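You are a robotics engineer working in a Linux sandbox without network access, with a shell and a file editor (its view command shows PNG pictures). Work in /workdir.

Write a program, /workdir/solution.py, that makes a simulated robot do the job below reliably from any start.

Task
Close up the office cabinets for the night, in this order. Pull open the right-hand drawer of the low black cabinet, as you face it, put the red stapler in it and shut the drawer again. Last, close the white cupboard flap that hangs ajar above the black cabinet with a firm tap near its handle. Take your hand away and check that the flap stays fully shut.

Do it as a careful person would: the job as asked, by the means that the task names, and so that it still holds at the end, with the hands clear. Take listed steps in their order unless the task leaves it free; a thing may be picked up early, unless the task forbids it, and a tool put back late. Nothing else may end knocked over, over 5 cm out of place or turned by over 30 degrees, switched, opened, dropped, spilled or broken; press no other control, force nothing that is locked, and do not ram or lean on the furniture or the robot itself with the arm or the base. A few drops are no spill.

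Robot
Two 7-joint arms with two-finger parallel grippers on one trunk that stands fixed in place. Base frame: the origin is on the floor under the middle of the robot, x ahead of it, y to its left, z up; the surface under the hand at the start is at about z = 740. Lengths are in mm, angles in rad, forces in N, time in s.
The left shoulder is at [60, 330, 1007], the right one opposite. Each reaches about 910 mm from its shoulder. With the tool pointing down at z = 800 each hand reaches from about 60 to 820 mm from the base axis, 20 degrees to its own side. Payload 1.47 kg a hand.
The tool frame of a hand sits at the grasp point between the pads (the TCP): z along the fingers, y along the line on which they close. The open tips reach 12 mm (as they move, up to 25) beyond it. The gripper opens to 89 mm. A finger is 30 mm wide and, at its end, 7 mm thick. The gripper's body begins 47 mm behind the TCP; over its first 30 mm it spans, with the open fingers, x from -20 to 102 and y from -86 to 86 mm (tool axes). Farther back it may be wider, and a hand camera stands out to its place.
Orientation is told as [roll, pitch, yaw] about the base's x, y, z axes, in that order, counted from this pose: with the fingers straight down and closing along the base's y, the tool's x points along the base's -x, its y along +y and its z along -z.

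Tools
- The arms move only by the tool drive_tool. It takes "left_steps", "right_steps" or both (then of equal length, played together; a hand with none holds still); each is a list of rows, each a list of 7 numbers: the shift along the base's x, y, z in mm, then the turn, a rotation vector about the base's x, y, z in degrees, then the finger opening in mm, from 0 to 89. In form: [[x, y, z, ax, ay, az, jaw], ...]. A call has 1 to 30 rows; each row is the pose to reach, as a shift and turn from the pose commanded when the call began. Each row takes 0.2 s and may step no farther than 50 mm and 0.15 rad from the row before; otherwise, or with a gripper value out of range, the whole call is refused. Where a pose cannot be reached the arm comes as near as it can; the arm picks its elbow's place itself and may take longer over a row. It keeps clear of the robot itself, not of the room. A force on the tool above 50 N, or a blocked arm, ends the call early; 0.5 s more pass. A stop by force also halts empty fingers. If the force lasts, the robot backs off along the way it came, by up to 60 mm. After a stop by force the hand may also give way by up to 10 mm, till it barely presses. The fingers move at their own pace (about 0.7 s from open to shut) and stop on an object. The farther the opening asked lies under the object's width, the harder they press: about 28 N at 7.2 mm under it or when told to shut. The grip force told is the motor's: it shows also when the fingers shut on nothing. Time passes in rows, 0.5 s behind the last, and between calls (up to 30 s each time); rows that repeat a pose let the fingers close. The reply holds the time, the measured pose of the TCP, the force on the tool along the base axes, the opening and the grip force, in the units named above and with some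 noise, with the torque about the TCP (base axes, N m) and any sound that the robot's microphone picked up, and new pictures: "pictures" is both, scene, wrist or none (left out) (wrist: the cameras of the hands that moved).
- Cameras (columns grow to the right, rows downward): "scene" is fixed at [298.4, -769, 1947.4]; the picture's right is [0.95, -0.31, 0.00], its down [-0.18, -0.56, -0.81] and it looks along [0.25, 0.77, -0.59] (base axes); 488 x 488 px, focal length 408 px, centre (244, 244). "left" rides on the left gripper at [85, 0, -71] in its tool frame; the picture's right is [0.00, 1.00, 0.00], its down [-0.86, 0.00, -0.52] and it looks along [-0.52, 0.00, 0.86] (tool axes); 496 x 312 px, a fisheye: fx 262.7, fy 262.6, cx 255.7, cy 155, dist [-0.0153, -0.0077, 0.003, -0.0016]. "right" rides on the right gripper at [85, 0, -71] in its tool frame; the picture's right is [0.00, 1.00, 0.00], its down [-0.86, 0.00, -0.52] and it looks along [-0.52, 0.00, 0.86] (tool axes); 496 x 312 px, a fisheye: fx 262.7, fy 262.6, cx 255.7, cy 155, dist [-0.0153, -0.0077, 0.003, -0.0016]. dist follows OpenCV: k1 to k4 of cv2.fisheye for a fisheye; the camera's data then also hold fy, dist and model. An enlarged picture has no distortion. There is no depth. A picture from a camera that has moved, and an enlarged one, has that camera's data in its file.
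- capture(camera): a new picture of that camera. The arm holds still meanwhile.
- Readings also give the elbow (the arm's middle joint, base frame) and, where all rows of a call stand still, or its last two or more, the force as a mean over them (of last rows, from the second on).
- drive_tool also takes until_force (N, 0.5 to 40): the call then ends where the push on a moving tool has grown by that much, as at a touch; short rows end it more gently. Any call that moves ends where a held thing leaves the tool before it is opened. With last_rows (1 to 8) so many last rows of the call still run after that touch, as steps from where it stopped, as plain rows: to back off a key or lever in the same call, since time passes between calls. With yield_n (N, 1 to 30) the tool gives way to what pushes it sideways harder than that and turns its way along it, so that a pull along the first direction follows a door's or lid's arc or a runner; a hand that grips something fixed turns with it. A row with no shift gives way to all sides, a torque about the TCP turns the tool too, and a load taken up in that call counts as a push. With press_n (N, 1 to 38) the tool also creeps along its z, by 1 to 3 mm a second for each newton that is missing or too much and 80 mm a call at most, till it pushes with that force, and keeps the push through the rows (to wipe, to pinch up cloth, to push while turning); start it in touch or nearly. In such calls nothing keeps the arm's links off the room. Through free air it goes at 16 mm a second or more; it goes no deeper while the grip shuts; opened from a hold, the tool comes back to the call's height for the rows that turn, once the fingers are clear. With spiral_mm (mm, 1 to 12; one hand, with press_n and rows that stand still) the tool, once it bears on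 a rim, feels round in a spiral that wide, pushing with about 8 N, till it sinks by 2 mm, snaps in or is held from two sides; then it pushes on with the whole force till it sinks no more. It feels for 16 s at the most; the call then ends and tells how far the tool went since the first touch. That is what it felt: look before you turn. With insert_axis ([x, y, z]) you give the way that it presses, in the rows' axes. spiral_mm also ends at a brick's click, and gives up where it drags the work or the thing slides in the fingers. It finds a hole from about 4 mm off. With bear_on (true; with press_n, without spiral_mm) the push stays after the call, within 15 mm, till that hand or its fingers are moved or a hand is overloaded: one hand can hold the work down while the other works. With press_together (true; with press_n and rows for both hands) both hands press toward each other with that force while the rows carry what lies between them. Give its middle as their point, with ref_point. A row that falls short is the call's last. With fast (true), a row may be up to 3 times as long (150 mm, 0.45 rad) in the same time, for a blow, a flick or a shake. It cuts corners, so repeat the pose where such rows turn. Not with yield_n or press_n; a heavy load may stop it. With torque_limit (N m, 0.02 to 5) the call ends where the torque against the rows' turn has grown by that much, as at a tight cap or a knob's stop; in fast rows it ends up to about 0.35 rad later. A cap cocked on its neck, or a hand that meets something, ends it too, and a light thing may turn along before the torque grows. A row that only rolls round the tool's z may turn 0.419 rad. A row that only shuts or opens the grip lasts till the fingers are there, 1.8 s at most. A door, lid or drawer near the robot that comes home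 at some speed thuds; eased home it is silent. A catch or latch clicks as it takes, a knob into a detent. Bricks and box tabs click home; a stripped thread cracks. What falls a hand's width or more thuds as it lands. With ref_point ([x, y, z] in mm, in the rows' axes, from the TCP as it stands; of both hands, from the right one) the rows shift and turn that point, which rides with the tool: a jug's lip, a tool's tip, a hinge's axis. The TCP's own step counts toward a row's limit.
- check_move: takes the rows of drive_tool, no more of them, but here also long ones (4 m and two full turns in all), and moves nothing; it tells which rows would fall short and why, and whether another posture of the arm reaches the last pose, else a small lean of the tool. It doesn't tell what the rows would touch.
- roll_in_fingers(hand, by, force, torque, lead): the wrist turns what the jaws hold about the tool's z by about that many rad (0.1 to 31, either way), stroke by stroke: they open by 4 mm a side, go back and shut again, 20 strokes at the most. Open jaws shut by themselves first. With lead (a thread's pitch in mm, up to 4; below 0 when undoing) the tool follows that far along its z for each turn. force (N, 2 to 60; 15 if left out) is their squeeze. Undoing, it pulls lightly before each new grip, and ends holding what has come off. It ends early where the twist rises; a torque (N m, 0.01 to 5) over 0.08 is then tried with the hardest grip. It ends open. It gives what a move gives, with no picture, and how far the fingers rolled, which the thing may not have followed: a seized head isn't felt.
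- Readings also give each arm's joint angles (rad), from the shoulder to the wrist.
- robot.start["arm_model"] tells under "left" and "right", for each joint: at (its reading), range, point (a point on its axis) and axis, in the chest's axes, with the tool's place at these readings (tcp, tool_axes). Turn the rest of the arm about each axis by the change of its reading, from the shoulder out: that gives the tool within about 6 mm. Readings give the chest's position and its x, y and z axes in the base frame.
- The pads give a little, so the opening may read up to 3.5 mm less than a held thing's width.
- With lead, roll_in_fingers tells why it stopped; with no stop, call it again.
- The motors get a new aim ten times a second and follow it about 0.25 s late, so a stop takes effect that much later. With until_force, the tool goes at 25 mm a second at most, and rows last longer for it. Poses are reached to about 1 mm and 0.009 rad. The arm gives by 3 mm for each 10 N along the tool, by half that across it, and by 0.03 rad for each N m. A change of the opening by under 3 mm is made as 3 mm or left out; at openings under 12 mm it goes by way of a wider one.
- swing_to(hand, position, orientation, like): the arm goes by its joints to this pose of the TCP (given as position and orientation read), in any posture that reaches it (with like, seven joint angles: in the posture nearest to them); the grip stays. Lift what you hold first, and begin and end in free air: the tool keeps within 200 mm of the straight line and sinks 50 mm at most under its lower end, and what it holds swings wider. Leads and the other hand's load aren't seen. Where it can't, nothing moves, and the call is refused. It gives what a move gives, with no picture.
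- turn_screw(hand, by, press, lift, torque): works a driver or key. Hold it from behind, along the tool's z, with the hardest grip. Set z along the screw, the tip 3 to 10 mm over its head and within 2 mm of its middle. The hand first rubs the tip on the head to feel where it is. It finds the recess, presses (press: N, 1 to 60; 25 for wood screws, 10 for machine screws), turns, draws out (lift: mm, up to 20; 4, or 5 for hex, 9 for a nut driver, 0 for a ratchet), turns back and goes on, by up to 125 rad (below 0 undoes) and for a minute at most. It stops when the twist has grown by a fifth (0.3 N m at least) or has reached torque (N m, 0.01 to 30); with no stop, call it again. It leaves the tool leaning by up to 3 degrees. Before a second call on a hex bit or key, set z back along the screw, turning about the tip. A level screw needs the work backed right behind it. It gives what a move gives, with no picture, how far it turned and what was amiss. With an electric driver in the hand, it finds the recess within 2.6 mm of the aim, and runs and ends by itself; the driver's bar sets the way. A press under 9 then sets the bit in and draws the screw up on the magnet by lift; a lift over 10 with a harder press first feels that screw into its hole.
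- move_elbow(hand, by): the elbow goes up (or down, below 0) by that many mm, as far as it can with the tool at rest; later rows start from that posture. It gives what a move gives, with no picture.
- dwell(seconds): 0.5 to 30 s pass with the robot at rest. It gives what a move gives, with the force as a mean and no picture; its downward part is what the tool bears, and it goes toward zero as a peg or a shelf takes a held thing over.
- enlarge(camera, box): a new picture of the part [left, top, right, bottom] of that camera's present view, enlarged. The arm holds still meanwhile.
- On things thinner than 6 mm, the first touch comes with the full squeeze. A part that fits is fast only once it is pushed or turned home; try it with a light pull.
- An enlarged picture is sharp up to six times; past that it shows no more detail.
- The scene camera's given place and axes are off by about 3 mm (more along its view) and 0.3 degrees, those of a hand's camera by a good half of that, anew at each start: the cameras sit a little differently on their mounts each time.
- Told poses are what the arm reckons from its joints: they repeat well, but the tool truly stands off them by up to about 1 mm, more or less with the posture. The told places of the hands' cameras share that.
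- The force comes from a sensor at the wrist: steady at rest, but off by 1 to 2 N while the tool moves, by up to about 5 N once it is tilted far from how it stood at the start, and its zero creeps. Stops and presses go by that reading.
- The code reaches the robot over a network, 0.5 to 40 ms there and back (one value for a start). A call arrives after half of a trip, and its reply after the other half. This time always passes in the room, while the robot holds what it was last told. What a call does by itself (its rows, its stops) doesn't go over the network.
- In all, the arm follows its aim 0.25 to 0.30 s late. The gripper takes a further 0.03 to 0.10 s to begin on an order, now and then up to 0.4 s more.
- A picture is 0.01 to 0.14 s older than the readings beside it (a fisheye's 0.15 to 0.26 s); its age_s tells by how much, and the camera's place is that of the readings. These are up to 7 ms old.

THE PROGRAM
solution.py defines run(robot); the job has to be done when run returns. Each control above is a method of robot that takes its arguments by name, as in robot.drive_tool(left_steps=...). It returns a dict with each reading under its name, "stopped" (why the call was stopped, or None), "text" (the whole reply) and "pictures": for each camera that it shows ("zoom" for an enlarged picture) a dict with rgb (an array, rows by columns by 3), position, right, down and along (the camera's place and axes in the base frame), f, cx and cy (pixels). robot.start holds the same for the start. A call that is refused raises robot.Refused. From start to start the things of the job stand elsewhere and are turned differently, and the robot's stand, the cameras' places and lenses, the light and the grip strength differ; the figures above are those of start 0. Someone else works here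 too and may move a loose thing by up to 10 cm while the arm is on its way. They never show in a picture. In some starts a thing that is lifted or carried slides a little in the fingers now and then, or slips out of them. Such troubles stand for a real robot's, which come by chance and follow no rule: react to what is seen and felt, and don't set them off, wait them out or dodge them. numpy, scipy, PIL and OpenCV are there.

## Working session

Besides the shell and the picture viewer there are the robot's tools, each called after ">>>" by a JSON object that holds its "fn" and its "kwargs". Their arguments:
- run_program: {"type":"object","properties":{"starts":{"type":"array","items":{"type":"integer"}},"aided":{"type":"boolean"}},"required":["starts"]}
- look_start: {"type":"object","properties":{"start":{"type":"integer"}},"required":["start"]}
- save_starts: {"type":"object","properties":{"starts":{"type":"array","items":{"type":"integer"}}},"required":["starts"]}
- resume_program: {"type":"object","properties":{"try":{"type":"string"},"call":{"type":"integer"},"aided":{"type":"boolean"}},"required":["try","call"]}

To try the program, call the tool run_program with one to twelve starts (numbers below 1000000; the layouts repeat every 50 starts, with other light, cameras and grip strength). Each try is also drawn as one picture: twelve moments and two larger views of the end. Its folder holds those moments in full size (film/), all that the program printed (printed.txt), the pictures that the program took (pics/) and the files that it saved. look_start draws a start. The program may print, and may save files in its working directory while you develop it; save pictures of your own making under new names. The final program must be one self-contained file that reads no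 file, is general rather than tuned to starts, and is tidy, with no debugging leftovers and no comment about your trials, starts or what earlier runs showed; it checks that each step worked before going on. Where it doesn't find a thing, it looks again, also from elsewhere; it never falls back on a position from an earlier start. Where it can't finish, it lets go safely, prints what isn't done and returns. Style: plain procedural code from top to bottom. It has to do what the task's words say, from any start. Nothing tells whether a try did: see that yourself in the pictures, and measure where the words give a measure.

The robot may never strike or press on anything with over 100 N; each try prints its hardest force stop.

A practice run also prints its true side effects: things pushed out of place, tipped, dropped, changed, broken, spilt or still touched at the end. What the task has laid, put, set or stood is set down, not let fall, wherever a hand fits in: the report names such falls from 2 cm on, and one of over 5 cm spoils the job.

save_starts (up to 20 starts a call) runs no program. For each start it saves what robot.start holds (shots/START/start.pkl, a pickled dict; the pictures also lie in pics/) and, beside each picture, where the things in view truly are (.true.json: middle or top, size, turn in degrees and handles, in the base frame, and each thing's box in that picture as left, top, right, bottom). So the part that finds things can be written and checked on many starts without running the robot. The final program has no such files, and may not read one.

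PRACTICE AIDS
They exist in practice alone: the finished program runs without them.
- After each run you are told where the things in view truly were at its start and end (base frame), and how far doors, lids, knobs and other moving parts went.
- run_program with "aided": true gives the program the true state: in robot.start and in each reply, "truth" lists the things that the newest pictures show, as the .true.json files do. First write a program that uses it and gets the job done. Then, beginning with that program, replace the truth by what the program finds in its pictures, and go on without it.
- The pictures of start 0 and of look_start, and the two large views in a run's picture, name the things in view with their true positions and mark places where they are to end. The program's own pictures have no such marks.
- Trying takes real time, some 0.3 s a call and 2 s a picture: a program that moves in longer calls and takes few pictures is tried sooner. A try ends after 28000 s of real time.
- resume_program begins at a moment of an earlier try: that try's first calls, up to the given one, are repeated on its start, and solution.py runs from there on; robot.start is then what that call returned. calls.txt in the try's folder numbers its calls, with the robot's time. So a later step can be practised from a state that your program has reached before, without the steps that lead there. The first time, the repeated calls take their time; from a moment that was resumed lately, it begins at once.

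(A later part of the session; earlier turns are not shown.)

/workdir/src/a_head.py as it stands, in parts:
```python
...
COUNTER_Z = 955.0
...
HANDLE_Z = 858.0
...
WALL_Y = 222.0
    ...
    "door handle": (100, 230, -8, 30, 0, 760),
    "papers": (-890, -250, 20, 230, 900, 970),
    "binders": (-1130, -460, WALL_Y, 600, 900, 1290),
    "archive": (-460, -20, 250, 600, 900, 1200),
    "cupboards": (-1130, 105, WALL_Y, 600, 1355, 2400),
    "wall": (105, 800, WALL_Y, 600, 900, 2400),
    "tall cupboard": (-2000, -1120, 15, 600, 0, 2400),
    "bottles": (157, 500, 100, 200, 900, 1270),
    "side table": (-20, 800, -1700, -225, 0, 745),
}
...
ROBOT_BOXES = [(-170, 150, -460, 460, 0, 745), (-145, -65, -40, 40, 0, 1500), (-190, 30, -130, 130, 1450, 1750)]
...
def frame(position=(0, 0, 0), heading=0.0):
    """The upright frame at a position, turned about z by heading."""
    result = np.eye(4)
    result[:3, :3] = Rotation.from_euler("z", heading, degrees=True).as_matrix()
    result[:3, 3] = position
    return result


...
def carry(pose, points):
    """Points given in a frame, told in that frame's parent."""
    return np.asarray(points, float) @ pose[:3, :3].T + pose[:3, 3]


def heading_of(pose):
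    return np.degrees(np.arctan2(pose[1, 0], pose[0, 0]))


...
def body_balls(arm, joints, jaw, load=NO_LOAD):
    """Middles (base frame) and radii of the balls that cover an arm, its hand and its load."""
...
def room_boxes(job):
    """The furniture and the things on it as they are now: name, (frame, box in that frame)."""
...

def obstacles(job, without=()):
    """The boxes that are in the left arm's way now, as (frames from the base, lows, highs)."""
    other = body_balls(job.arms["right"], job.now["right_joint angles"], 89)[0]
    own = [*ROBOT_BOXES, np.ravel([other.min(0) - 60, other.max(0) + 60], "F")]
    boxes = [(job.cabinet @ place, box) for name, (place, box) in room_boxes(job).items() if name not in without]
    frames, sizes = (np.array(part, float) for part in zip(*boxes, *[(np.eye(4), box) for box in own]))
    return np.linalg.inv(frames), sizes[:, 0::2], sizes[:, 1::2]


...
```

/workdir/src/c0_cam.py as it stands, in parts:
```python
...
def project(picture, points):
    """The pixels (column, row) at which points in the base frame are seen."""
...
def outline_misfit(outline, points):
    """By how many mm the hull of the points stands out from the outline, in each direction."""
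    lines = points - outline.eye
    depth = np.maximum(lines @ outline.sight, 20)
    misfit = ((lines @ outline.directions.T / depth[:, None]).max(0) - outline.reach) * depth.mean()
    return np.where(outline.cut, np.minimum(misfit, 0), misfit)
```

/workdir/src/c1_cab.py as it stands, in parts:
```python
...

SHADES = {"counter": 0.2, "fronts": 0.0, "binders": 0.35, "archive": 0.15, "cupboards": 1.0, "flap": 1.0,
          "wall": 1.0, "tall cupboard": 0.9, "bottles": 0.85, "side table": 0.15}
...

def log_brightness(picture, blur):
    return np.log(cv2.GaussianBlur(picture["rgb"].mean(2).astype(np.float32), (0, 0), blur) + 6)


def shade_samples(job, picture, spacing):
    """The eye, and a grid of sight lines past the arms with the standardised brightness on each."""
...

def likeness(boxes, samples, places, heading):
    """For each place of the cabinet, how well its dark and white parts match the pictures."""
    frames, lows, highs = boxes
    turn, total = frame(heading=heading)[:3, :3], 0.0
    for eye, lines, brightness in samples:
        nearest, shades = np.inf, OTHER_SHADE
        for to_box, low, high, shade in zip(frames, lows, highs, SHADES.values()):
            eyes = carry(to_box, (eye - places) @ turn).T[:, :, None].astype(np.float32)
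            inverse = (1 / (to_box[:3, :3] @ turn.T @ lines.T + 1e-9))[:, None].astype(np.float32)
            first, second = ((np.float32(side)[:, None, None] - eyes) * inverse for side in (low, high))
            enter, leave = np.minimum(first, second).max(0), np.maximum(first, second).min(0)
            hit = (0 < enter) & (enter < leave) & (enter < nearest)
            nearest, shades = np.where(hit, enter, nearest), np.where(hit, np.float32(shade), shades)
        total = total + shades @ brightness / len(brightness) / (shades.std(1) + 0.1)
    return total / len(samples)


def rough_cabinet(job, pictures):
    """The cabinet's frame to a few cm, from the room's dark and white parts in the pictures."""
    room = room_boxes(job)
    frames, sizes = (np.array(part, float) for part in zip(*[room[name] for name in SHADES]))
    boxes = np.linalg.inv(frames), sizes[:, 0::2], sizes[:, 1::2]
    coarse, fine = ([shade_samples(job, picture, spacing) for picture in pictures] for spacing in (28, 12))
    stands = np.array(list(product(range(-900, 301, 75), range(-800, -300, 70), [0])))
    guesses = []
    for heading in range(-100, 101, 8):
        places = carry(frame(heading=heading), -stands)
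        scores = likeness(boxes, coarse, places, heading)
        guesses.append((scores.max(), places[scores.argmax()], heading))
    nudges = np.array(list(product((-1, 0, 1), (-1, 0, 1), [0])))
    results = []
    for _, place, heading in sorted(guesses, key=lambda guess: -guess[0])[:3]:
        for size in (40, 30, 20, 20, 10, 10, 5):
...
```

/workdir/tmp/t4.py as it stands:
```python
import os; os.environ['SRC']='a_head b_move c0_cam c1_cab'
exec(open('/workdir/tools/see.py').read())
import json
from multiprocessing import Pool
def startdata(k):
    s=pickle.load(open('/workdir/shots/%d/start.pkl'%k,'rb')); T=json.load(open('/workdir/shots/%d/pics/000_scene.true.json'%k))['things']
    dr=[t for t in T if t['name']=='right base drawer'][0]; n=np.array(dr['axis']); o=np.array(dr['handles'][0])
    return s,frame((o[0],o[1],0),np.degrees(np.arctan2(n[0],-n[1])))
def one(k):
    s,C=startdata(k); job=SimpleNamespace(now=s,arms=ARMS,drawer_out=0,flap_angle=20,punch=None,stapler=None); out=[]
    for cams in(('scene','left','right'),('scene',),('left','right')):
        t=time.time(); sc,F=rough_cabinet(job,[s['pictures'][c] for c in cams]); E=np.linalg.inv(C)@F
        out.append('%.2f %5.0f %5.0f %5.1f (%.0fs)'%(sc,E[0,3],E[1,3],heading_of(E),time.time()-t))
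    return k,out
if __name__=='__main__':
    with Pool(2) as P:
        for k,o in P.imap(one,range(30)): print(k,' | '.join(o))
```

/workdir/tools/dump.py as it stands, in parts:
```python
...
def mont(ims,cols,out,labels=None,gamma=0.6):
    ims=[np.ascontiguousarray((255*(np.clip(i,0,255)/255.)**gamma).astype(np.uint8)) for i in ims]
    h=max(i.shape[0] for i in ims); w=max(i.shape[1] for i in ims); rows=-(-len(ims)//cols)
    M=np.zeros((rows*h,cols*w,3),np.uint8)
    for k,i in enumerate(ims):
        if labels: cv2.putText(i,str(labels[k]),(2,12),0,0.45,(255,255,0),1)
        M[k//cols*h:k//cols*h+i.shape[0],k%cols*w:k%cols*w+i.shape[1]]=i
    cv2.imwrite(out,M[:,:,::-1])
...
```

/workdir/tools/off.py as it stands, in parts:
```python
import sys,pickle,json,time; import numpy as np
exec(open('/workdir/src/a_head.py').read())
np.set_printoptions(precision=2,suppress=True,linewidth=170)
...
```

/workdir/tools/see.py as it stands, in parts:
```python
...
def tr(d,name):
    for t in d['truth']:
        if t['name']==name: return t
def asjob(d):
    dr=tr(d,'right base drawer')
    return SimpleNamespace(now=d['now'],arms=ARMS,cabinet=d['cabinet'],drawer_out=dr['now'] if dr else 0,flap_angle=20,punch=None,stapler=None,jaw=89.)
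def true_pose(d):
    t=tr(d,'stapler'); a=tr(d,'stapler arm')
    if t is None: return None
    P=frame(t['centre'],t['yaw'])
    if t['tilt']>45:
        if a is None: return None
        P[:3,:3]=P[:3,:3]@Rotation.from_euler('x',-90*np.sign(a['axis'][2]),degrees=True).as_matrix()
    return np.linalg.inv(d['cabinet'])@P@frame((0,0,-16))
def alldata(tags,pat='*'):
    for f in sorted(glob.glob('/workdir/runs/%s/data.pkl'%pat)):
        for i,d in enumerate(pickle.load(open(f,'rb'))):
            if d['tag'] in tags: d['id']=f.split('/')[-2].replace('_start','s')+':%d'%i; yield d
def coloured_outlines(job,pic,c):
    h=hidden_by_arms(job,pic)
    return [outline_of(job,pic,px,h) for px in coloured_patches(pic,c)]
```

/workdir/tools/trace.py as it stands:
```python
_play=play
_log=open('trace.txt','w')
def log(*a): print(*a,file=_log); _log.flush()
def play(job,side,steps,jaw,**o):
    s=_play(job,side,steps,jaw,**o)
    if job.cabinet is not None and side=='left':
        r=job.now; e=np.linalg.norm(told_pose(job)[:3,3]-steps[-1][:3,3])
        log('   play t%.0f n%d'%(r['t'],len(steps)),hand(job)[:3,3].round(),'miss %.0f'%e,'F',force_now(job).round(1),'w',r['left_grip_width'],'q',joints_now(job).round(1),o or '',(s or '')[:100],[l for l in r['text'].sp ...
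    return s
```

View /workdir/tmp/m.png

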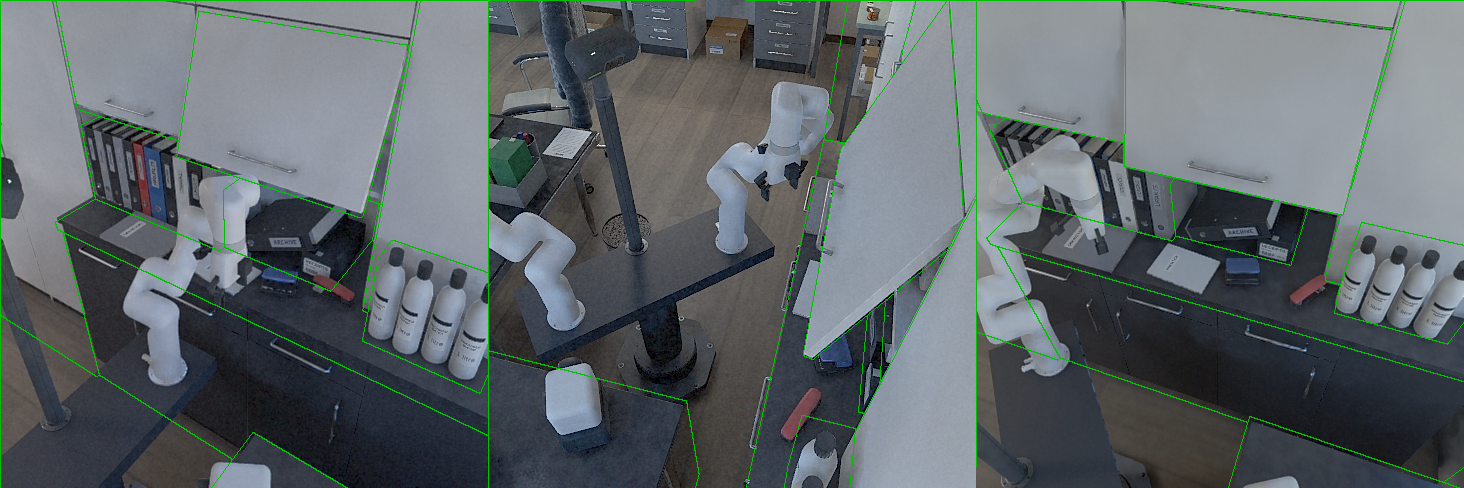

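```bash
cd /workdir && python3 - <<'E'
p='/workdir/src/a_head.py'; s=open(p).read()
s=s.replace('"tall cupboard": (-2000, -1120, 15, 600, 0, 2400)','"tall cupboard": (-2000, -1120, WALL_Y, 600, 0, 2400)').replace('"bottles": (157, 500, 100, 200, 900, 1270)','"bottles": (157, 475, 105, 190, 900, 1270)').replace('"cupboards": (-1130, 105, WALL_Y, 600, 1355, 2400)','"cupboards": (-1130, 105, WALL_Y, 600, 1360, 2400)').replace('"papers": (-890, -250, 20, 230, 900, 970)','"papers": (-890, -250, 20, 230, COUNTER_Z, 967)').replace('"side table": (-20, 800, -1700, -225, 0, 745)','"side table": (-15, 800, -1700, -228, 0, 742)')
open(p,'w').write(s)
p='/workdir/src/c1_cab.py'; s=open(p).read()
a=s.index('SHADES = '); b=s.index('def log_brightness')
s=s[:a]+'''SHADES = {"counter": 0.25, "fronts": 0.0, "papers": 0.55, "binders": 0.45, "archive": 0.2, "cupboards": 1.0,
          "flap": 1.0, "wall": 1.0, "tall cupboard": 1.0, "bottles": 0.85, "side table": 0.3}
OTHER_SHADE = 0.35


'''+s[b:]
a=s.index('def likeness')
s=s[:a]+'''def likeness(boxes, samples, places, heading):
    """For each place of the cabinet, how well its dark and white parts match the picture."""
    eye, lines, brightness = samples
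    turn, nearest, shades = frame(heading=heading)[:3, :3], np.inf, OTHER_SHADE
    for to_box, low, high, shade in zip(*boxes, SHADES.values()):
        eyes = carry(to_box, (eye - places) @ turn).T[:, :, None]
        slowness = 1 / (to_box[:3, :3] @ turn.T @ lines.T + 1e-9)[:, None]
        first, second = ((side[:, None, None] - eyes) * slowness for side in (low, high))
        enter, leave = np.minimum(first, second).max(0), np.maximum(first, second).min(0)
        hit = (0 < enter) & (enter < leave) & (enter < nearest)
        nearest, shades = np.where(hit, enter, nearest), np.where(hit, shade, shades)
    return shades @ brightness / len(brightness) / (shades.std(1) + 0.02)


def rough_cabinet(job, picture):
    """The cabinet's frame to a few cm from the room's dark and white parts, and how well they match."""
    room = room_boxes(job)
    boxes = packed([room[name] for name in SHADES])
    coarse, fine = (shade_samples(job, picture, spacing) for spacing in (20, 5))
    stands = np.array(list(product(range(-900, 301, 60), range(-800, -300, 60), [0])))
    guesses = []
    for heading in range(-120, 121, 6):
        places = carry(frame(heading=heading), -stands)
        scores = likeness(boxes, coarse, places, heading)
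        guesses.append((-scores.max(), *places[scores.argmax(), :2], heading))
    fits = [minimize(lambda guess: -likeness(boxes, fine, np.array([[*guess[:2], 0]]), guess[2])[0], first,
                     method="Nelder-Mead", options={"initial_simplex": first + np.diag([40, 40, 4, 0])[:, :3],
                                                    "xatol": 0.5, "fatol": 1e-3})
            for first in np.array(sorted(guesses))[:4, 1:]]
    best = min(fits, key=lambda fit: fit.fun)
    return frame((*best.x[:2], 0), best.x[2]), -best.fun
'''
open(p,'w').write(s)
p='/workdir/src/a_head.py'; s=open(p).read()
a=s.index('def obstacles'); b=s.index('def gap')
s=s[:a]+'''def packed(boxes):
    """A list of (frame, box) as three arrays: the inverse frames, the low corners, the high corners."""
    frames, sizes = (np.array(part, float) for part in zip(*boxes))
    return np.linalg.inv(frames), sizes[:, 0::2], sizes[:, 1::2]


def obstacles(job, without=()):
    """The boxes that are in the left arm's way now, placed in the base frame."""
    other = body_balls(job.arms["right"], job.now["right_joint angles"], 89)[0]
    own = [*ROBOT_BOXES, np.ravel([other.min(0) - 60, other.max(0) + 60], "F")]
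    room = [(job.cabinet @ place, box) for name, (place, box) in room_boxes(job).items() if name not in without]
    return packed(room + [(np.eye(4), box) for box in own])


'''+s[b:]
open(p,'w').write(s)
p='/workdir/tmp/t4.py'; s=open(p).read()
a=s.index("    for cams"); b=s.index("    return k,out")
s=s[:a]+'''    t=time.time(); F,sc=rough_cabinet(job,s['pictures']['scene']); E=np.linalg.inv(C)@F
    out.append('%.2f %5.0f %5.0f %5.1f (%.0fs)'%(sc,E[0,3],E[1,3],heading_of(E),time.time()-t))
'''+s[b:].replace("print(k,' | '.join(o))","print('%2d'%k,o[0],end=' | ' if k%3<2 else '\\n')")
open(p,'w').write(s)
E
OMP_NUM_THREADS=1 OPENBLAS_NUM_THREADS=1 python3 tmp/t4.py
```

```text
 0 0.87     3    -2   0.2 (1s) |  1 0.87     3    10  -1.6 (1s) |  2 0.85    -1     7  -0.5 (1s)
 3 0.88    -6     7  -0.8 (1s) |  4 0.84     7     6   0.1 (1s) |  5 0.80     8     6   2.9 (1s)
 6 0.83    11    -9  -0.6 (1s) |  7 0.84    -3    12  -0.7 (1s) |  8 0.85     0     5  -0.2 (1s)
 9 0.85   -14     9  -0.6 (1s) | 10 0.88     8    11   3.3 (1s) | 11 0.82     5   -18   1.6 (1s)
12 0.85    -4     9  -0.2 (1s) | 13 0.85    -2    16   0.1 (1s) | 14 0.68    -6     6   0.9 (1s)
15 0.87     2     2  -0.2 (1s) | 16 0.85   -12    -5   0.3 (1s) | 17 0.85    -9    16  -0.1 (1s)
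18 0.87     1    -3   1.2 (1s) | 19 0.86     3     3   1.7 (1s) | 20 0.83   -10    16  -0.7 (1s)
21 0.86    -7    13  -1.3 (1s) | 22 0.84     5    -8  -0.0 (1s) | 23 0.85   -11    -0  -0.2 (1s)
24 0.84    -6    11   0.7 (1s) | 25 0.88    -4    -4  -0.7 (1s) | 26 0.85    -6     4  -0.1 (1s)
27 0.82    -2     4  -0.3 (1s) | 28 0.85    -8    17  -0.6 (1s) | 29 0.82     1     9   2.1 (1s)
```

```bash
cd /workdir && cat > tmp/t5.py <<'E'
import os; os.environ['SRC']='a_head b_move c0_cam c1_cab'
exec(open('/workdir/tools/see.py').read())
S=list(alldata(('over',),'014*'))[:8]+list(alldata(('drawer',),'015*'))[:8]
ims=[]
X,Y=np.meshgrid(np.arange(-150,150,0.8),np.arange(70,-60,-0.8))
for d in S:
    out=tr(d,'right base drawer')['now']
    u=project(d['pic'],carry(d['cabinet'],np.dstack([X,Y-out,0*X+858]))).astype(np.float32)
    im=cv2.remap(d['pic']['rgb'],u[...,0],u[...,1],cv2.INTER_CUBIC); im[87,:12]=im[87,-12:]=(0,255,0); im[-10:,62]=im[-10:,312]=(0,255,0); ims.append(im)
mont(ims,4,'tmp/m.png',[d['id'] for d in S])
E
python3 tmp/t5.py
```

```text
(no output)
```

View /workdir/tmp/m.png

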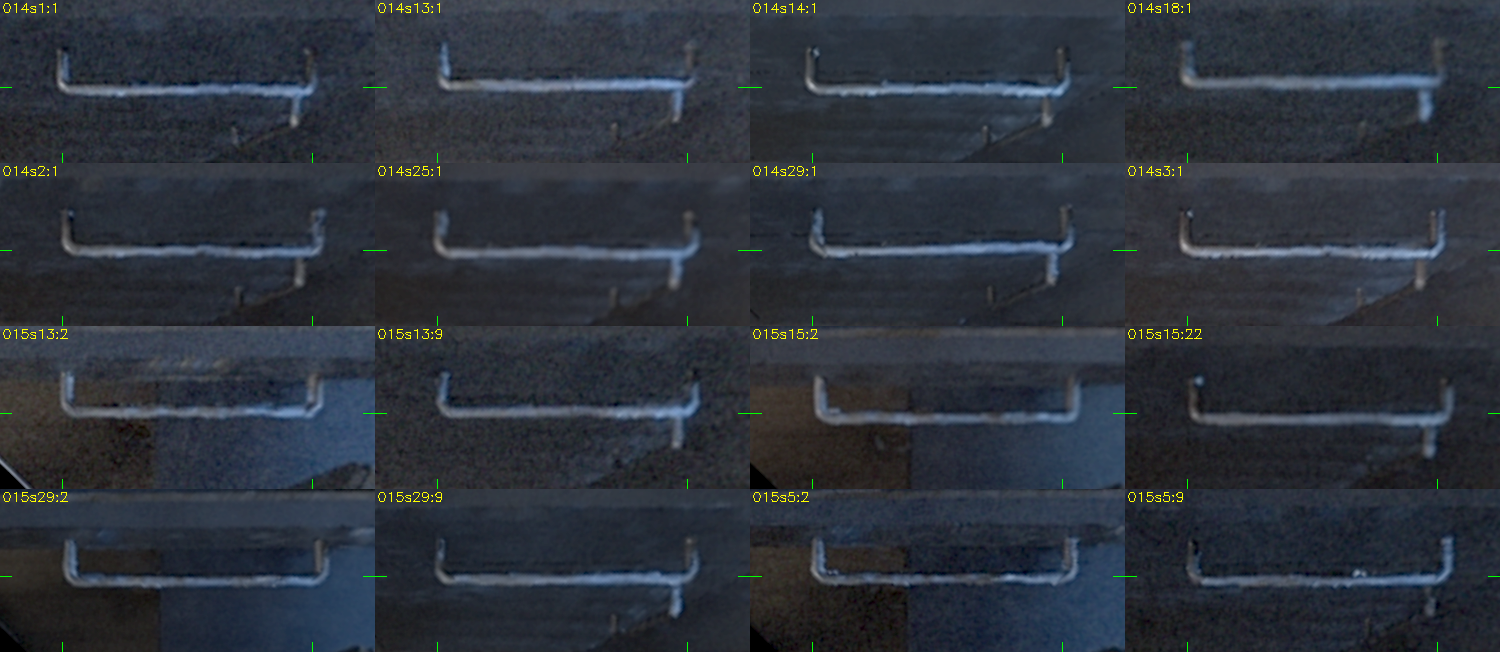

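```bash
cd /workdir && cat > src/c2_fit.py <<'E'


def brightness_at(picture, image, points):
    pixels = project(picture, points)
    return ndimage.map_coordinates(image, [pixels[..., 1], pixels[..., 0]], order=1, mode="nearest")


def handle_contrast(job, picture, image, guesses):
    """How clearly a bright bow handle stands out at each guess of (x, y, heading)."""
    bar = [((x, 0, HANDLE_Z), (0, 11, 0)) for x in np.linspace(-88, 88, 17)]
    posts = [((x, y, HANDLE_Z), (11, 0, 0)) for x in (-100, 100) for y in (11, 15, 19, 23, 27)]
    middles, aside = np.array(bar + posts).transpose(1, 0, 2)
    points = np.array([middles, middles - aside, middles + aside])
    turns = Rotation.from_euler("z", guesses[:, 2:], degrees=True).as_matrix()
    points = np.einsum("gij,spj->sgpi", turns, points) + (guesses * (1, 1, 0))[:, None]
    on, *beside = brightness_at(picture, image, carry(job.cabinet, points))
    return (on - np.maximum(*beside)).mean(1)


def see_handle(job, picture, xs, ys, headings):
    """The drawer handle's (x, y, heading) near these guesses, or None."""
    image, guesses = log_brightness(picture, 1.2), np.array(list(product(xs, ys, headings)), float)
    first = guesses[handle_contrast(job, picture, image, guesses).argmax()]
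    fit = minimize(lambda guess: -handle_contrast(job, picture, image, guess[None])[0], first, method="Nelder-Mead",
                   options={"initial_simplex": first + np.diag([2, 2, 1, 0])[:, :3], "xatol": 0.05})
    return fit.x, -fit.fun


# ---------------------------------------------------------------- finding the stapler and the hole punch

# The red arm's cross-sections from mouth to hinge: x, half width, z of bottom, shoulder and top.
RED_ARM_SECTIONS = [(-67, 7, 48, 55, 56), (-60, 14.5, 49, 55, 59), (-32, 17, 45, 54, 59), (0, 17.6, 40, 52, 57.5),
                    (35, 17, 35, 46, 51), (67, 15, 31, 39.5, 43), (71, 7, 32, 40, 41)]
RED_ARM = np.array([(x, side * share * half, z) for x, half, *heights in RED_ARM_SECTIONS
                    for share, z in zip((1, 1, 0.55), heights) for side in (-1, 1)])


def resting(roll):
    """The stapler's frame when it rests at the origin, upright (roll 0) or on a side (roll 90)."""
    pose = frame((0, 0, 19 if roll else 25))
    pose[:3, :3] = Rotation.from_euler("x", roll, degrees=True).as_matrix()
    return pose @ frame((0, 0, -25))


def fit_outline(outline, shape, rest, surface):
    """The poses of a shape resting on a surface that fit the outline, end for end, with their misfits."""
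    points = carry(rest, shape)
    ends = outline.sight + 0.01 * np.outer((-1, 1), outline.lengthwise)
    ends = outline.eye + ends * (surface + points[:, 2].mean() - outline.eye[2]) / np.minimum(ends[:, 2:], -0.05)
    along = np.degrees(np.arctan2(*(ends[1] - ends[0])[1::-1]))
    for heading in (along, along + 180):
        middle = ends.mean(0) - carry(frame(heading=heading), points.mean(0))
        fit = least_squares(lambda guess: outline_misfit(outline, carry(frame((*guess[:2], surface), guess[2]), points)),
                            (*middle[:2], heading), max_nfev=30)
        yield np.sqrt(np.sum(fit.fun ** 2) / max(1, np.sum(~outline.cut))), frame((*fit.x[:2], surface), fit.x[2]) @ rest
E
cat > tmp/t5.py <<'E'
import os; os.environ['SRC']='a_head b_move c0_cam c1_cab c2_fit'
exec(open('/workdir/tools/see.py').read())
pat=sys.argv[1]
R=[]
for d in alldata(('over',),pat):
    job=asjob(d); job.cabinet=job.cabinet@frame((17,-22,0),3); t=time.time()
    g,c=see_handle(job,d['pic'],range(-60,61,4),range(-60,61,4),range(-8,9,2)); E=frame((17,-22,0),3)@frame((g[0],g[1],0),g[2]); R.append((E[0,3],E[1,3],heading_of(E),c))
R=np.array(R); print(R.T.round(1),'\nmean',R.mean(0),'std',R.std(0),'min c',R[:,3].min(),time.time()-t)
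R=[]
for d in alldata(('drawer',),pat):
    job=asjob(d); g,c=see_handle(job,d['pic'],range(-12,13,4),range(-380,21,3),[0]); R.append((g[0],g[1]+job.drawer_out,g[2],c,job.drawer_out))
R=np.array(R)
for m in(R[:,4]>100,R[:,4]<100): print('mean',R[m].mean(0),'std',R[m].std(0),'min c',R[m,3].min())
R=[]
for d in alldata(('find',),pat):
    job=asjob(d); g,c=see_handle(job,d['pic'],range(-60,61,4),range(-60,61,4),range(-8,9,2)); R.append(c)
print('no handle there',np.max(R))
E
OMP_NUM_THREADS=1 python3 tmp/t5.py '*'
cat > tmp/t6.py <<'E'
import os; os.environ['SRC']='a_head b_move c0_cam c1_cab c2_fit'
exec(open('/workdir/tools/see.py').read())
for d in alldata(('find','see'),sys.argv[1]):
    P=true_pose(d); job=asjob(d)
    if P is None: continue
    c=carry(P,(0,0,47)); O=[o for o in coloured_outlines(job,d['pic'],RED) if np.linalg.norm(np.cross(c-o.eye,o.sight))<50]
    if not O: print(d['id'],'none'); continue
    o=O[0]; t=time.time(); F=[(m,roll,s,p) for s in(955,812) for roll in(0,90,-90) for m,p in fit_outline(o,RED_ARM,resting(roll),s)]; F.sort(key=lambda f:f[0])
    err=lambda p:np.linalg.norm(carry(p,RED_ARM)-carry(P,RED_ARM),axis=1).max()
    good=min(F,key=lambda f:err(f[3])); bad=[f for f in F if f is not good][0]
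    if good[0]>bad[0]*0.7 or abs(P[2,2])<.5 or err(good[3])>8: print(d['id'],d['tag'],'side' if abs(P[2,2])<.5 else 'up','z%.0f'%P[2,3],'cut',o.cut.sum(),'good %.2f err %.0f'%(good[0],err(good[3])),'| rival %.2f'%bad[0],bad[1:3],'err %.0f'%err(bad[3]), 'WRONG' if bad[0]<good[0] else '')
print(time.time()-t)
E
OMP_NUM_THREADS=1 python3 tmp/t6.py '*'
```

```text
[[-1.8  0.4  5.1 -1.9 -0.3  2.2  2.4  4.1 -0.8  0.7  4.  -0.1  3.4  2.3  2.8  1.6  2.2 -0.1  2.6]
 [ 0.4 -2.6  1.8 -2.1  3.8 -1.4 -2.6  0.6 -1.7 -3.5  1.  -4.1 -4.3  2.7 -1.1  0.2 -1.3 -3.5 -3.9]
 [ 1.4  0.4  0.9  0.3  1.1  0.3 -0.2  1.2 -0.1  0.6  1.2  0.  -0.1  0.4 -0.2  0.9 -0.3 -0.1 -0.1]
 [ 0.9  0.9  0.8  0.8  0.8  0.9  0.8  0.9  0.8  0.9  1.1  0.8  0.9  0.8  0.9  0.8  0.9  0.8  0.9]] 
mean [ 1.52 -1.13  0.38  0.86] std [1.95 2.32 0.54 0.07] min c 0.7577630281448364 0.14546966552734375
mean [  3.14  -1.6    0.28   0.89 296.39] std [2.47 1.56 0.28 0.04 1.16] min c 0.8162277936935425
mean [ 2.1  -1.28  0.21  0.86  0.  ] std [2.6  1.93 0.45 0.06 0.  ] min c 0.6989890336990356
no handle there 0.17409676313400269
014s14:3 find up z955 cut 0 good 0.89 err 4 | rival 1.19 (0, 955) err 139 
014s14:4 see up z955 cut 0 good 0.83 err 4 | rival 0.75 (0, 955) err 141 WRONG
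014s18:4 see up z955 cut 0 good 1.32 err 1 | rival 1.19 (0, 955) err 143 WRONG
014s18:5 find up z812 cut 0 good 1.16 err 4 | rival 1.57 (0, 812) err 140 
014s2:4 see up z955 cut 0 good 0.50 err 4 | rival 0.69 (0, 955) err 140 
014s3:3 find up z955 cut 0 good 0.86 err 8 | rival 7.63 (0, 955) err 143 
014s5:3 find up z955 cut 0 good 0.69 err 3 | rival 0.92 (0, 955) err 140 
015s13:6 see up z955 cut 15 good 0.93 err 8 | rival 1.25 (0, 955) err 144 
015s15:7 see up z955 cut 0 good 0.80 err 4 | rival 0.68 (0, 955) err 146 WRONG
015s15:11 find side z974 cut 0 good 0.48 err 1 | rival 1.24 (90, 955) err 38 
015s15:12 see side z974 cut 0 good 0.50 err 1 | rival 0.55 (90, 955) err 141 
015s15:13 see side z974 cut 0 good 0.44 err 1 | rival 0.69 (90, 955) err 141 
015s15:14 none
015s15:15 see side z974 cut 18 good 0.47 err 20 | rival 0.50 (90, 955) err 143 
015s15:16 find side z974 cut 0 good 0.45 err 1 | rival 1.31 (90, 955) err 39 
015s15:17 see side z974 cut 0 good 0.62 err 2 | rival 0.69 (90, 955) err 142 
015s15:18 see side z974 cut 0 good 0.39 err 1 | rival 0.74 (90, 955) err 141 
015s15:19 see side z974 cut 18 good 0.25 err 4 | rival 0.62 (90, 955) err 141 
015s15:20 see side z974 cut 18 good 0.53 err 21 | rival 0.48 (90, 955) err 143 WRONG
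015s15:21 find side z831 cut 0 good 0.70 err 1 | rival 0.74 (90, 812) err 141 
015s5:8 find side z831 cut 0 good 1.73 err 3 | rival 1.81 (90, 812) err 143 
015s7:8 find up z812 cut 0 good 0.67 err 1 | rival 0.85 (0, 812) err 140 
015s9:5 see up z955 cut 0 good 0.55 err 3 | rival 0.66 (0, 955) err 147 
015s9:6 see up z955 cut 17 good 0.53 err 3 | rival 0.74 (0, 955) err 147 
0.02837657928466797
```

```bash
cd /workdir; ls; ls src tools tmp runs; cat mk.sh; wc -l src/*; cat src/a_head.py
```

```text
mk.sh
pics
runs
shots
solution.py
src
start0
tmp
tools
runs:
002_start1
004_start0
005_start0
006_start0
007_start0
008_start0
009_start0
009_start2
009_start6
009_start8
009_start9
010_start0
011_start10
011_start21
011_start7
012_start0
013_start0
014_start1
014_start13
014_start14
014_start18
014_start2
014_start25
014_start29
014_start3
014_start4
014_start5
014_start7
014_start9
015_start13
015_start15
015_start29
015_start5
015_start7
015_start9

src:
a_head.py
b_move.py
c0_cam.py
c1_cab.py
c2_fit.py
c_aided.py
d_steps.py

tmp:
e1.py
e2.py
e3.py
e4.py
e5.py
e6.py
g740.png
g955.png
gY221.png
gY30.png
garm1.png
garm2.png
gr.png
gside.png
gst.png
gstart.png
gtop.png
gtop38.png
items.pkl
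m.png
shape.py
t.py
t1.py
t2.py
t3.py
t4.py
t5.py
t6.py

tools:
base.py
dev.py
dump.py
fake.py
mont.py
off.py
see.py
summ.py
summ2.py
trace.py
#!/bin/bash
cd /workdir
case $1 in
 aided) cat src/a_head.py src/b_move.py tools/dev.py src/c_aided.py src/d_steps.py tools/trace.py > solution.py;;
esac
  276 src/a_head.py
  140 src/b_move.py
   92 src/c0_cam.py
   53 src/c1_cab.py
   55 src/c2_fit.py
   22 src/c_aided.py
  258 src/d_steps.py
  896 total
"""Close up the office cabinets: stapler into the right-hand drawer, then tap the flap shut.

The left arm does the work. Places are told in the cabinet's frame: its origin is on the
floor under the middle of the shut drawer's handle, x runs to the right along the front,
y into the cabinet and z up. Where that frame stands is found from pictures at each run.
Lengths are in mm; headings, pitches and rolls are in degrees.
"""
from contextlib import suppress
from itertools import accumulate, chain, islice, product
from types import SimpleNamespace

import cv2
import numpy as np
from scipy import ndimage
from scipy.optimize import least_squares, minimize
from scipy.spatial.transform import Rotation

# Sizes of the furniture and the stapler.
COUNTER_Z = 955.0
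DRAWER_FLOOR_Z = 812.0
HANDLE_Z = 858.0
HANDLE_LENGTH = 200.0
HANDLE_STANDOFF = 30.0
DRAWER_PITCH = 441.0
WALL_Y = 222.0
FLAP_HINGE_Z = 1778.0
FLAP_HEIGHT = 416.0
FLAP_MIDDLE_X = -204.0
FLAP_WIDTH = 604.0
FLAP_HANDLE_DOWN = 358.0
STAPLER_LENGTH = 150.0
STAPLER_WIDTH = 38.0
STAPLER_HEIGHT = 62.0

# What the arm keeps clear of, as boxes: x from, x to, y from, y to, z from, z to.
FIXED_BOXES = {
    "counter": (-1130, 800, 15, 600, 912, COUNTER_Z),
    "fronts": (-1130, 800, HANDLE_STANDOFF, 600, 0, 912),
    "other handles": (-1130, -230, -8, 30, 0, 870),
    "door handle": (100, 230, -8, 30, 0, 760),
    "papers": (-890, -250, 20, 230, COUNTER_Z, 967),
    "binders": (-1130, -460, WALL_Y, 600, 900, 1290),
    "archive": (-460, -20, 250, 600, 900, 1200),
    "cupboards": (-1130, 105, WALL_Y, 600, 1360, 2400),
    "wall": (105, 800, WALL_Y, 600, 900, 2400),
    "tall cupboard": (-2000, -1120, WALL_Y, 600, 0, 2400),
    "bottles": (157, 475, 105, 190, 900, 1270),
    "side table": (-15, 800, -1700, -228, 0, 742),
}
# The robot's own plate, mast and head, in the base frame.
ROBOT_BOXES = [(-170, 150, -460, 460, 0, 745), (-145, -65, -40, 40, 0, 1500), (-190, 30, -130, 130, 1450, 1750)]

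# The arm as balls: link, middle (from the shoulder, with the arm upright) and radius.
ARM_BALLS = np.array([
    (1, 0, -70, 0, 60), (1, 0, -70, 70, 60), (1, 0, 0, 110, 60), (1, 0, 0, 180, 58),
    (2, 15, -15, 235, 60), (2, 52, -25, 293, 60), (2, 52, 25, 293, 60),
    (3, 52, 80, 293, 58), (3, 10, 80, 340, 58), (3, -25, 65, 390, 58),
    (3, -25, 0, 390, 58), (3, -25, 0, 450, 55),
    (4, -25, 10, 510, 55), (4, -25, 55, 565, 55), (4, -25, 65, 635, 52),
    (5, -25, 0, 635, 52), (5, -60, 0, 670, 52), (5, -101, 0, 630, 52), (5, -101, 0, 685, 50),
], float)
# The hand without its fingers as balls: middle (tool axes) and radius.
HAND_BALLS = np.array([
    (0, -30, -68, 36), (0, 0, -68, 34), (0, 30, -68, 36), (0, -22, -115, 44), (0, 22, -115, 44),
    (0, 0, -160, 48), (0, 50, -165, 18), (-44, 0, -100, 30), (88, 0, -80, 30), (55, 0, -108, 18),
], float)
NO_LOAD = np.zeros((0, 4))
LEAST_GAP = 3.0
LEAST_ELBOW_BEND = 0.68
JOINT_MARGIN = 0.08
LARGEST_TURN = 2.6


class Trouble(Exception):
    """A step can't be finished."""


# ---------------------------------------------------------------- poses

def frame(position=(0, 0, 0), heading=0.0):
    """The upright frame at a position, turned about z by heading."""
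    result = np.eye(4)
    result[:3, :3] = Rotation.from_euler("z", heading, degrees=True).as_matrix()
    result[:3, 3] = position
    return result


def hand_pose(position, heading, pitch, roll=0.0):
    """The tool pointing along heading and pitch below level; at roll 0 its camera is on top."""
    result = frame(position)
    angles = [heading, pitch + 90, roll + 180]
    result[:3, :3] = Rotation.from_euler("ZYZ", angles, degrees=True).as_matrix()
    return result


def shifted(pose, by):
    return frame(by) @ pose


def backed(pose, distance):
    """The pose drawn back along the tool's own z."""
    return pose @ frame((0, 0, -distance))


def carry(pose, points):
    """Points given in a frame, told in that frame's parent."""
    return np.asarray(points, float) @ pose[:3, :3].T + pose[:3, 3]


def heading_of(pose):
    return np.degrees(np.arctan2(pose[1, 0], pose[0, 0]))


def wrapped(angle, period=360.0):
    return (angle + period / 2) % period - period / 2


def turn_between(start, end):
    return Rotation.from_matrix(end[:3, :3] @ start[:3, :3].T).as_rotvec()


def steps_through(start, poses, step=40.0):
    """Straight lines from start through the poses, cut into steps that a row can make."""
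    result = []
    for end in poses:
        shift, turn = end[:3, 3] - start[:3, 3], turn_between(start, end)
        count = int(max(np.linalg.norm(shift) / step, np.linalg.norm(turn) / step * 300)) + 1
        parts = np.arange(1, count + 1)[:, None] / count
        steps = np.tile(start, (count, 1, 1))
        steps[:, :3, 3] += parts * shift
        steps[:, :3, :3] = Rotation.from_rotvec(parts * turn).as_matrix() @ start[:3, :3]
        result.extend(steps)
        start = end
    return result


def flap_frame(angle):
    """At the middle of the flap's hinge: x along it, y into the panel, z up the panel."""
    result = frame((FLAP_MIDDLE_X, WALL_Y, FLAP_HINGE_Z))
    result[:3, :3] = Rotation.from_euler("x", -angle, degrees=True).as_matrix()
    return result


# ---------------------------------------------------------------- the arm's model

def joint_moves(axes, points, angles):
    """How each link is moved when the joints turn by these angles."""
    moves = np.tile(np.eye(4), (len(angles), 1, 1))
    moves[:, :3, :3] = Rotation.from_rotvec(axes * np.array(angles)[:, None]).as_matrix()
    moves[:, :3, 3] = points - np.einsum("nij,nj->ni", moves[:, :3, :3], points)
    return np.array(list(accumulate(moves, np.matmul)))


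def moved_axes(moves, axes, points):
    turns = moves[:, :3, :3]
    return (np.einsum("nij,nj->ni", turns, axes),
            np.einsum("nij,nj->ni", turns, points) + moves[:, :3, 3])


def tool_pose(arm, joints):
    return joint_moves(arm.axes, arm.points, joints)[-1] @ arm.tool


def upright_arm(start, side):
    """An arm's joint axes and tool in the base frame, with all joints at zero."""
    model = start["arm_model"][side]
    axes, points = np.array(model["axis"]), np.array(model["point"]) + start["chest position"]
    axes /= np.linalg.norm(axes, axis=1, keepdims=True)
    tool = frame(np.add(model["tcp"], start["chest position"]))
    tool[:3, :3] = Rotation.from_matrix(np.transpose(model["tool_axes"])).as_matrix()
    moves = joint_moves(axes, points, -np.array(model["at"]))
    axes, points = moved_axes(moves, axes, points)
    return SimpleNamespace(axes=axes, points=points, tool=moves[-1] @ tool,
                           range=np.array(model["range"]))


def hand_balls(jaw):
    """The hand with its fingers at this opening as balls, in the tool's axes."""
    tip = 25 - 13 * (jaw / 89) ** 2
    finger = np.array([(-11, 4, tip - 4, 5), (11, 4, tip - 4, 5), (-9, 7, tip - 18, 8),
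                       (9, 7, tip - 18, 8), (0, 10, tip - 44, 16), (0, 30, tip - 78, 16)])
    finger[:, 1] += jaw / 2
    return np.vstack([HAND_BALLS, finger, finger * (1, -1, 1, 1)])


def body_balls(arm, joints, jaw, load=NO_LOAD):
    """Middles (base frame) and radii of the balls that cover an arm, its hand and its load."""
    moves = joint_moves(arm.axes, arm.points, joints)
    own = moves[ARM_BALLS[:, 0].astype(int)]
    links = np.einsum("nij,nj->ni", own[:, :3, :3], ARM_BALLS[:, 1:4] + arm.points[0])
    hand = np.vstack([hand_balls(jaw), load])
    middles = np.vstack([links + own[:, :3, 3], carry(moves[-1] @ arm.tool, hand[:, :3])])
    return middles, np.r_[ARM_BALLS[:, 4], hand[:, 3]]


def next_posture(arm, joints, goal):
    """The joints that the arm takes on a short step to goal (base frame), or None."""
    start = joints
    for _ in range(8):
        moves = joint_moves(arm.axes, arm.points, joints)
        tool = moves[-1] @ arm.tool
        miss = np.r_[(goal[:3, 3] - tool[:3, 3]) / 300, turn_between(tool, goal)]
        if np.linalg.norm(miss) < 0.003:
            inside = np.abs(joints - arm.range.mean(1)) < np.ptp(arm.range, axis=1) / 2 - JOINT_MARGIN
            smooth = np.abs(joints - start).max() < 0.6
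            return joints if inside.all() and smooth and joints[3] > LEAST_ELBOW_BEND else None
        axes, points = moved_axes(moves, arm.axes, arm.points)
        jacobian = np.vstack([np.cross(axes, tool[:3, 3] - points).T / 300, axes.T])
        joints = joints + jacobian.T @ np.linalg.solve(jacobian @ jacobian.T + 1e-3 * np.eye(6), miss)
    return None


# ---------------------------------------------------------------- keeping clear

def room_boxes(job):
    """The furniture and the things on it as they are now: name, (frame, box in that frame)."""
    drawer, flap = frame((0, -job.drawer_out, 0)), flap_frame(job.flap_angle)
    half_flap, half_handle = FLAP_WIDTH / 2, HANDLE_LENGTH / 2 + 6
    boxes = {name: (np.eye(4), box) for name, box in FIXED_BOXES.items()}
    boxes.update({
        "drawer front": (drawer, (-216, 216, HANDLE_STANDOFF, 66, 783, 914)),
        "drawer handle": (drawer, (-half_handle, half_handle, -6, 30, HANDLE_Z - 6, HANDLE_Z + 6)),
        "drawer left": (drawer, (-210, -180, 50, 500, 783, 900)),
        "drawer right": (drawer, (180, 210, 50, 500, 783, 900)),
        "drawer floor": (drawer, (-210, 210, 50, 500, 783, DRAWER_FLOOR_Z)),
        "flap": (flap, (-half_flap, half_flap, 0, 20, -FLAP_HEIGHT, 0)),
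        "flap handle": (flap, (-half_handle, half_handle, -38, 0,
                               -FLAP_HANDLE_DOWN - 7, -FLAP_HANDLE_DOWN + 7)),
        "colour meter": (frame((105, -496, 740), -60), (-70, 70, -92, 92, 0, 232)),
    })
    if job.punch is not None:
        boxes["punch"] = (job.punch, (-60, 60, -55, 55, 0, 55))
        boxes["punch lever"] = (job.punch, (-58, 58, -48, 5, 0, 82))
    if job.stapler is not None:
        x, y = STAPLER_LENGTH / 2, STAPLER_WIDTH / 2
        boxes["stapler"] = (job.stapler, (-x, x, -y, y, 0, STAPLER_HEIGHT))
    return boxes


def packed(boxes):
    """A list of (frame, box) as three arrays: the inverse frames, the low corners, the high corners."""
    frames, sizes = (np.array(part, float) for part in zip(*boxes))
    return np.linalg.inv(frames), sizes[:, 0::2], sizes[:, 1::2]


def obstacles(job, without=()):
    """The boxes that are in the left arm's way now, placed in the base frame."""
    other = body_balls(job.arms["right"], job.now["right_joint angles"], 89)[0]
    own = [*ROBOT_BOXES, np.ravel([other.min(0) - 60, other.max(0) + 60], "F")]
    room = [(job.cabinet @ place, box) for name, (place, box) in room_boxes(job).items() if name not in without]
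    return packed(room + [(np.eye(4), box) for box in own])


def gap(boxes, middles, radii):
    """The least distance between the balls (base frame) and the boxes."""
    frames, lows, highs = boxes
    local = middles @ frames[:, :3, :3].transpose(0, 2, 1) + frames[:, None, :3, 3]
    outside = np.maximum(np.maximum(lows[:, None] - local, local - highs[:, None]), 0)
    return (np.linalg.norm(outside, axis=2) - radii).min()


def rehearse(job, joints, poses, jaw, without=(), load=NO_LOAD):
    """The joints after a move through the poses; None if it is out of reach or not clear."""
    if joints is None:
        return None
    arm, boxes = job.arms["left"], obstacles(job, without)
    start = tool_pose(arm, joints)
    least = min(LEAST_GAP, gap(boxes, *body_balls(arm, joints, jaw, load)) - 1)
    poses = [job.cabinet @ pose for pose in poses]
    if any(np.linalg.norm(turn_between(*leg)) > LARGEST_TURN for leg in zip([start, *poses], poses)):
        return None
    for step in steps_through(start, poses, 25.0):
        joints = next_posture(arm, joints, step)
        if joints is None or gap(boxes, *body_balls(arm, joints, jaw, load)) < least:
            return None
    return joints
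```

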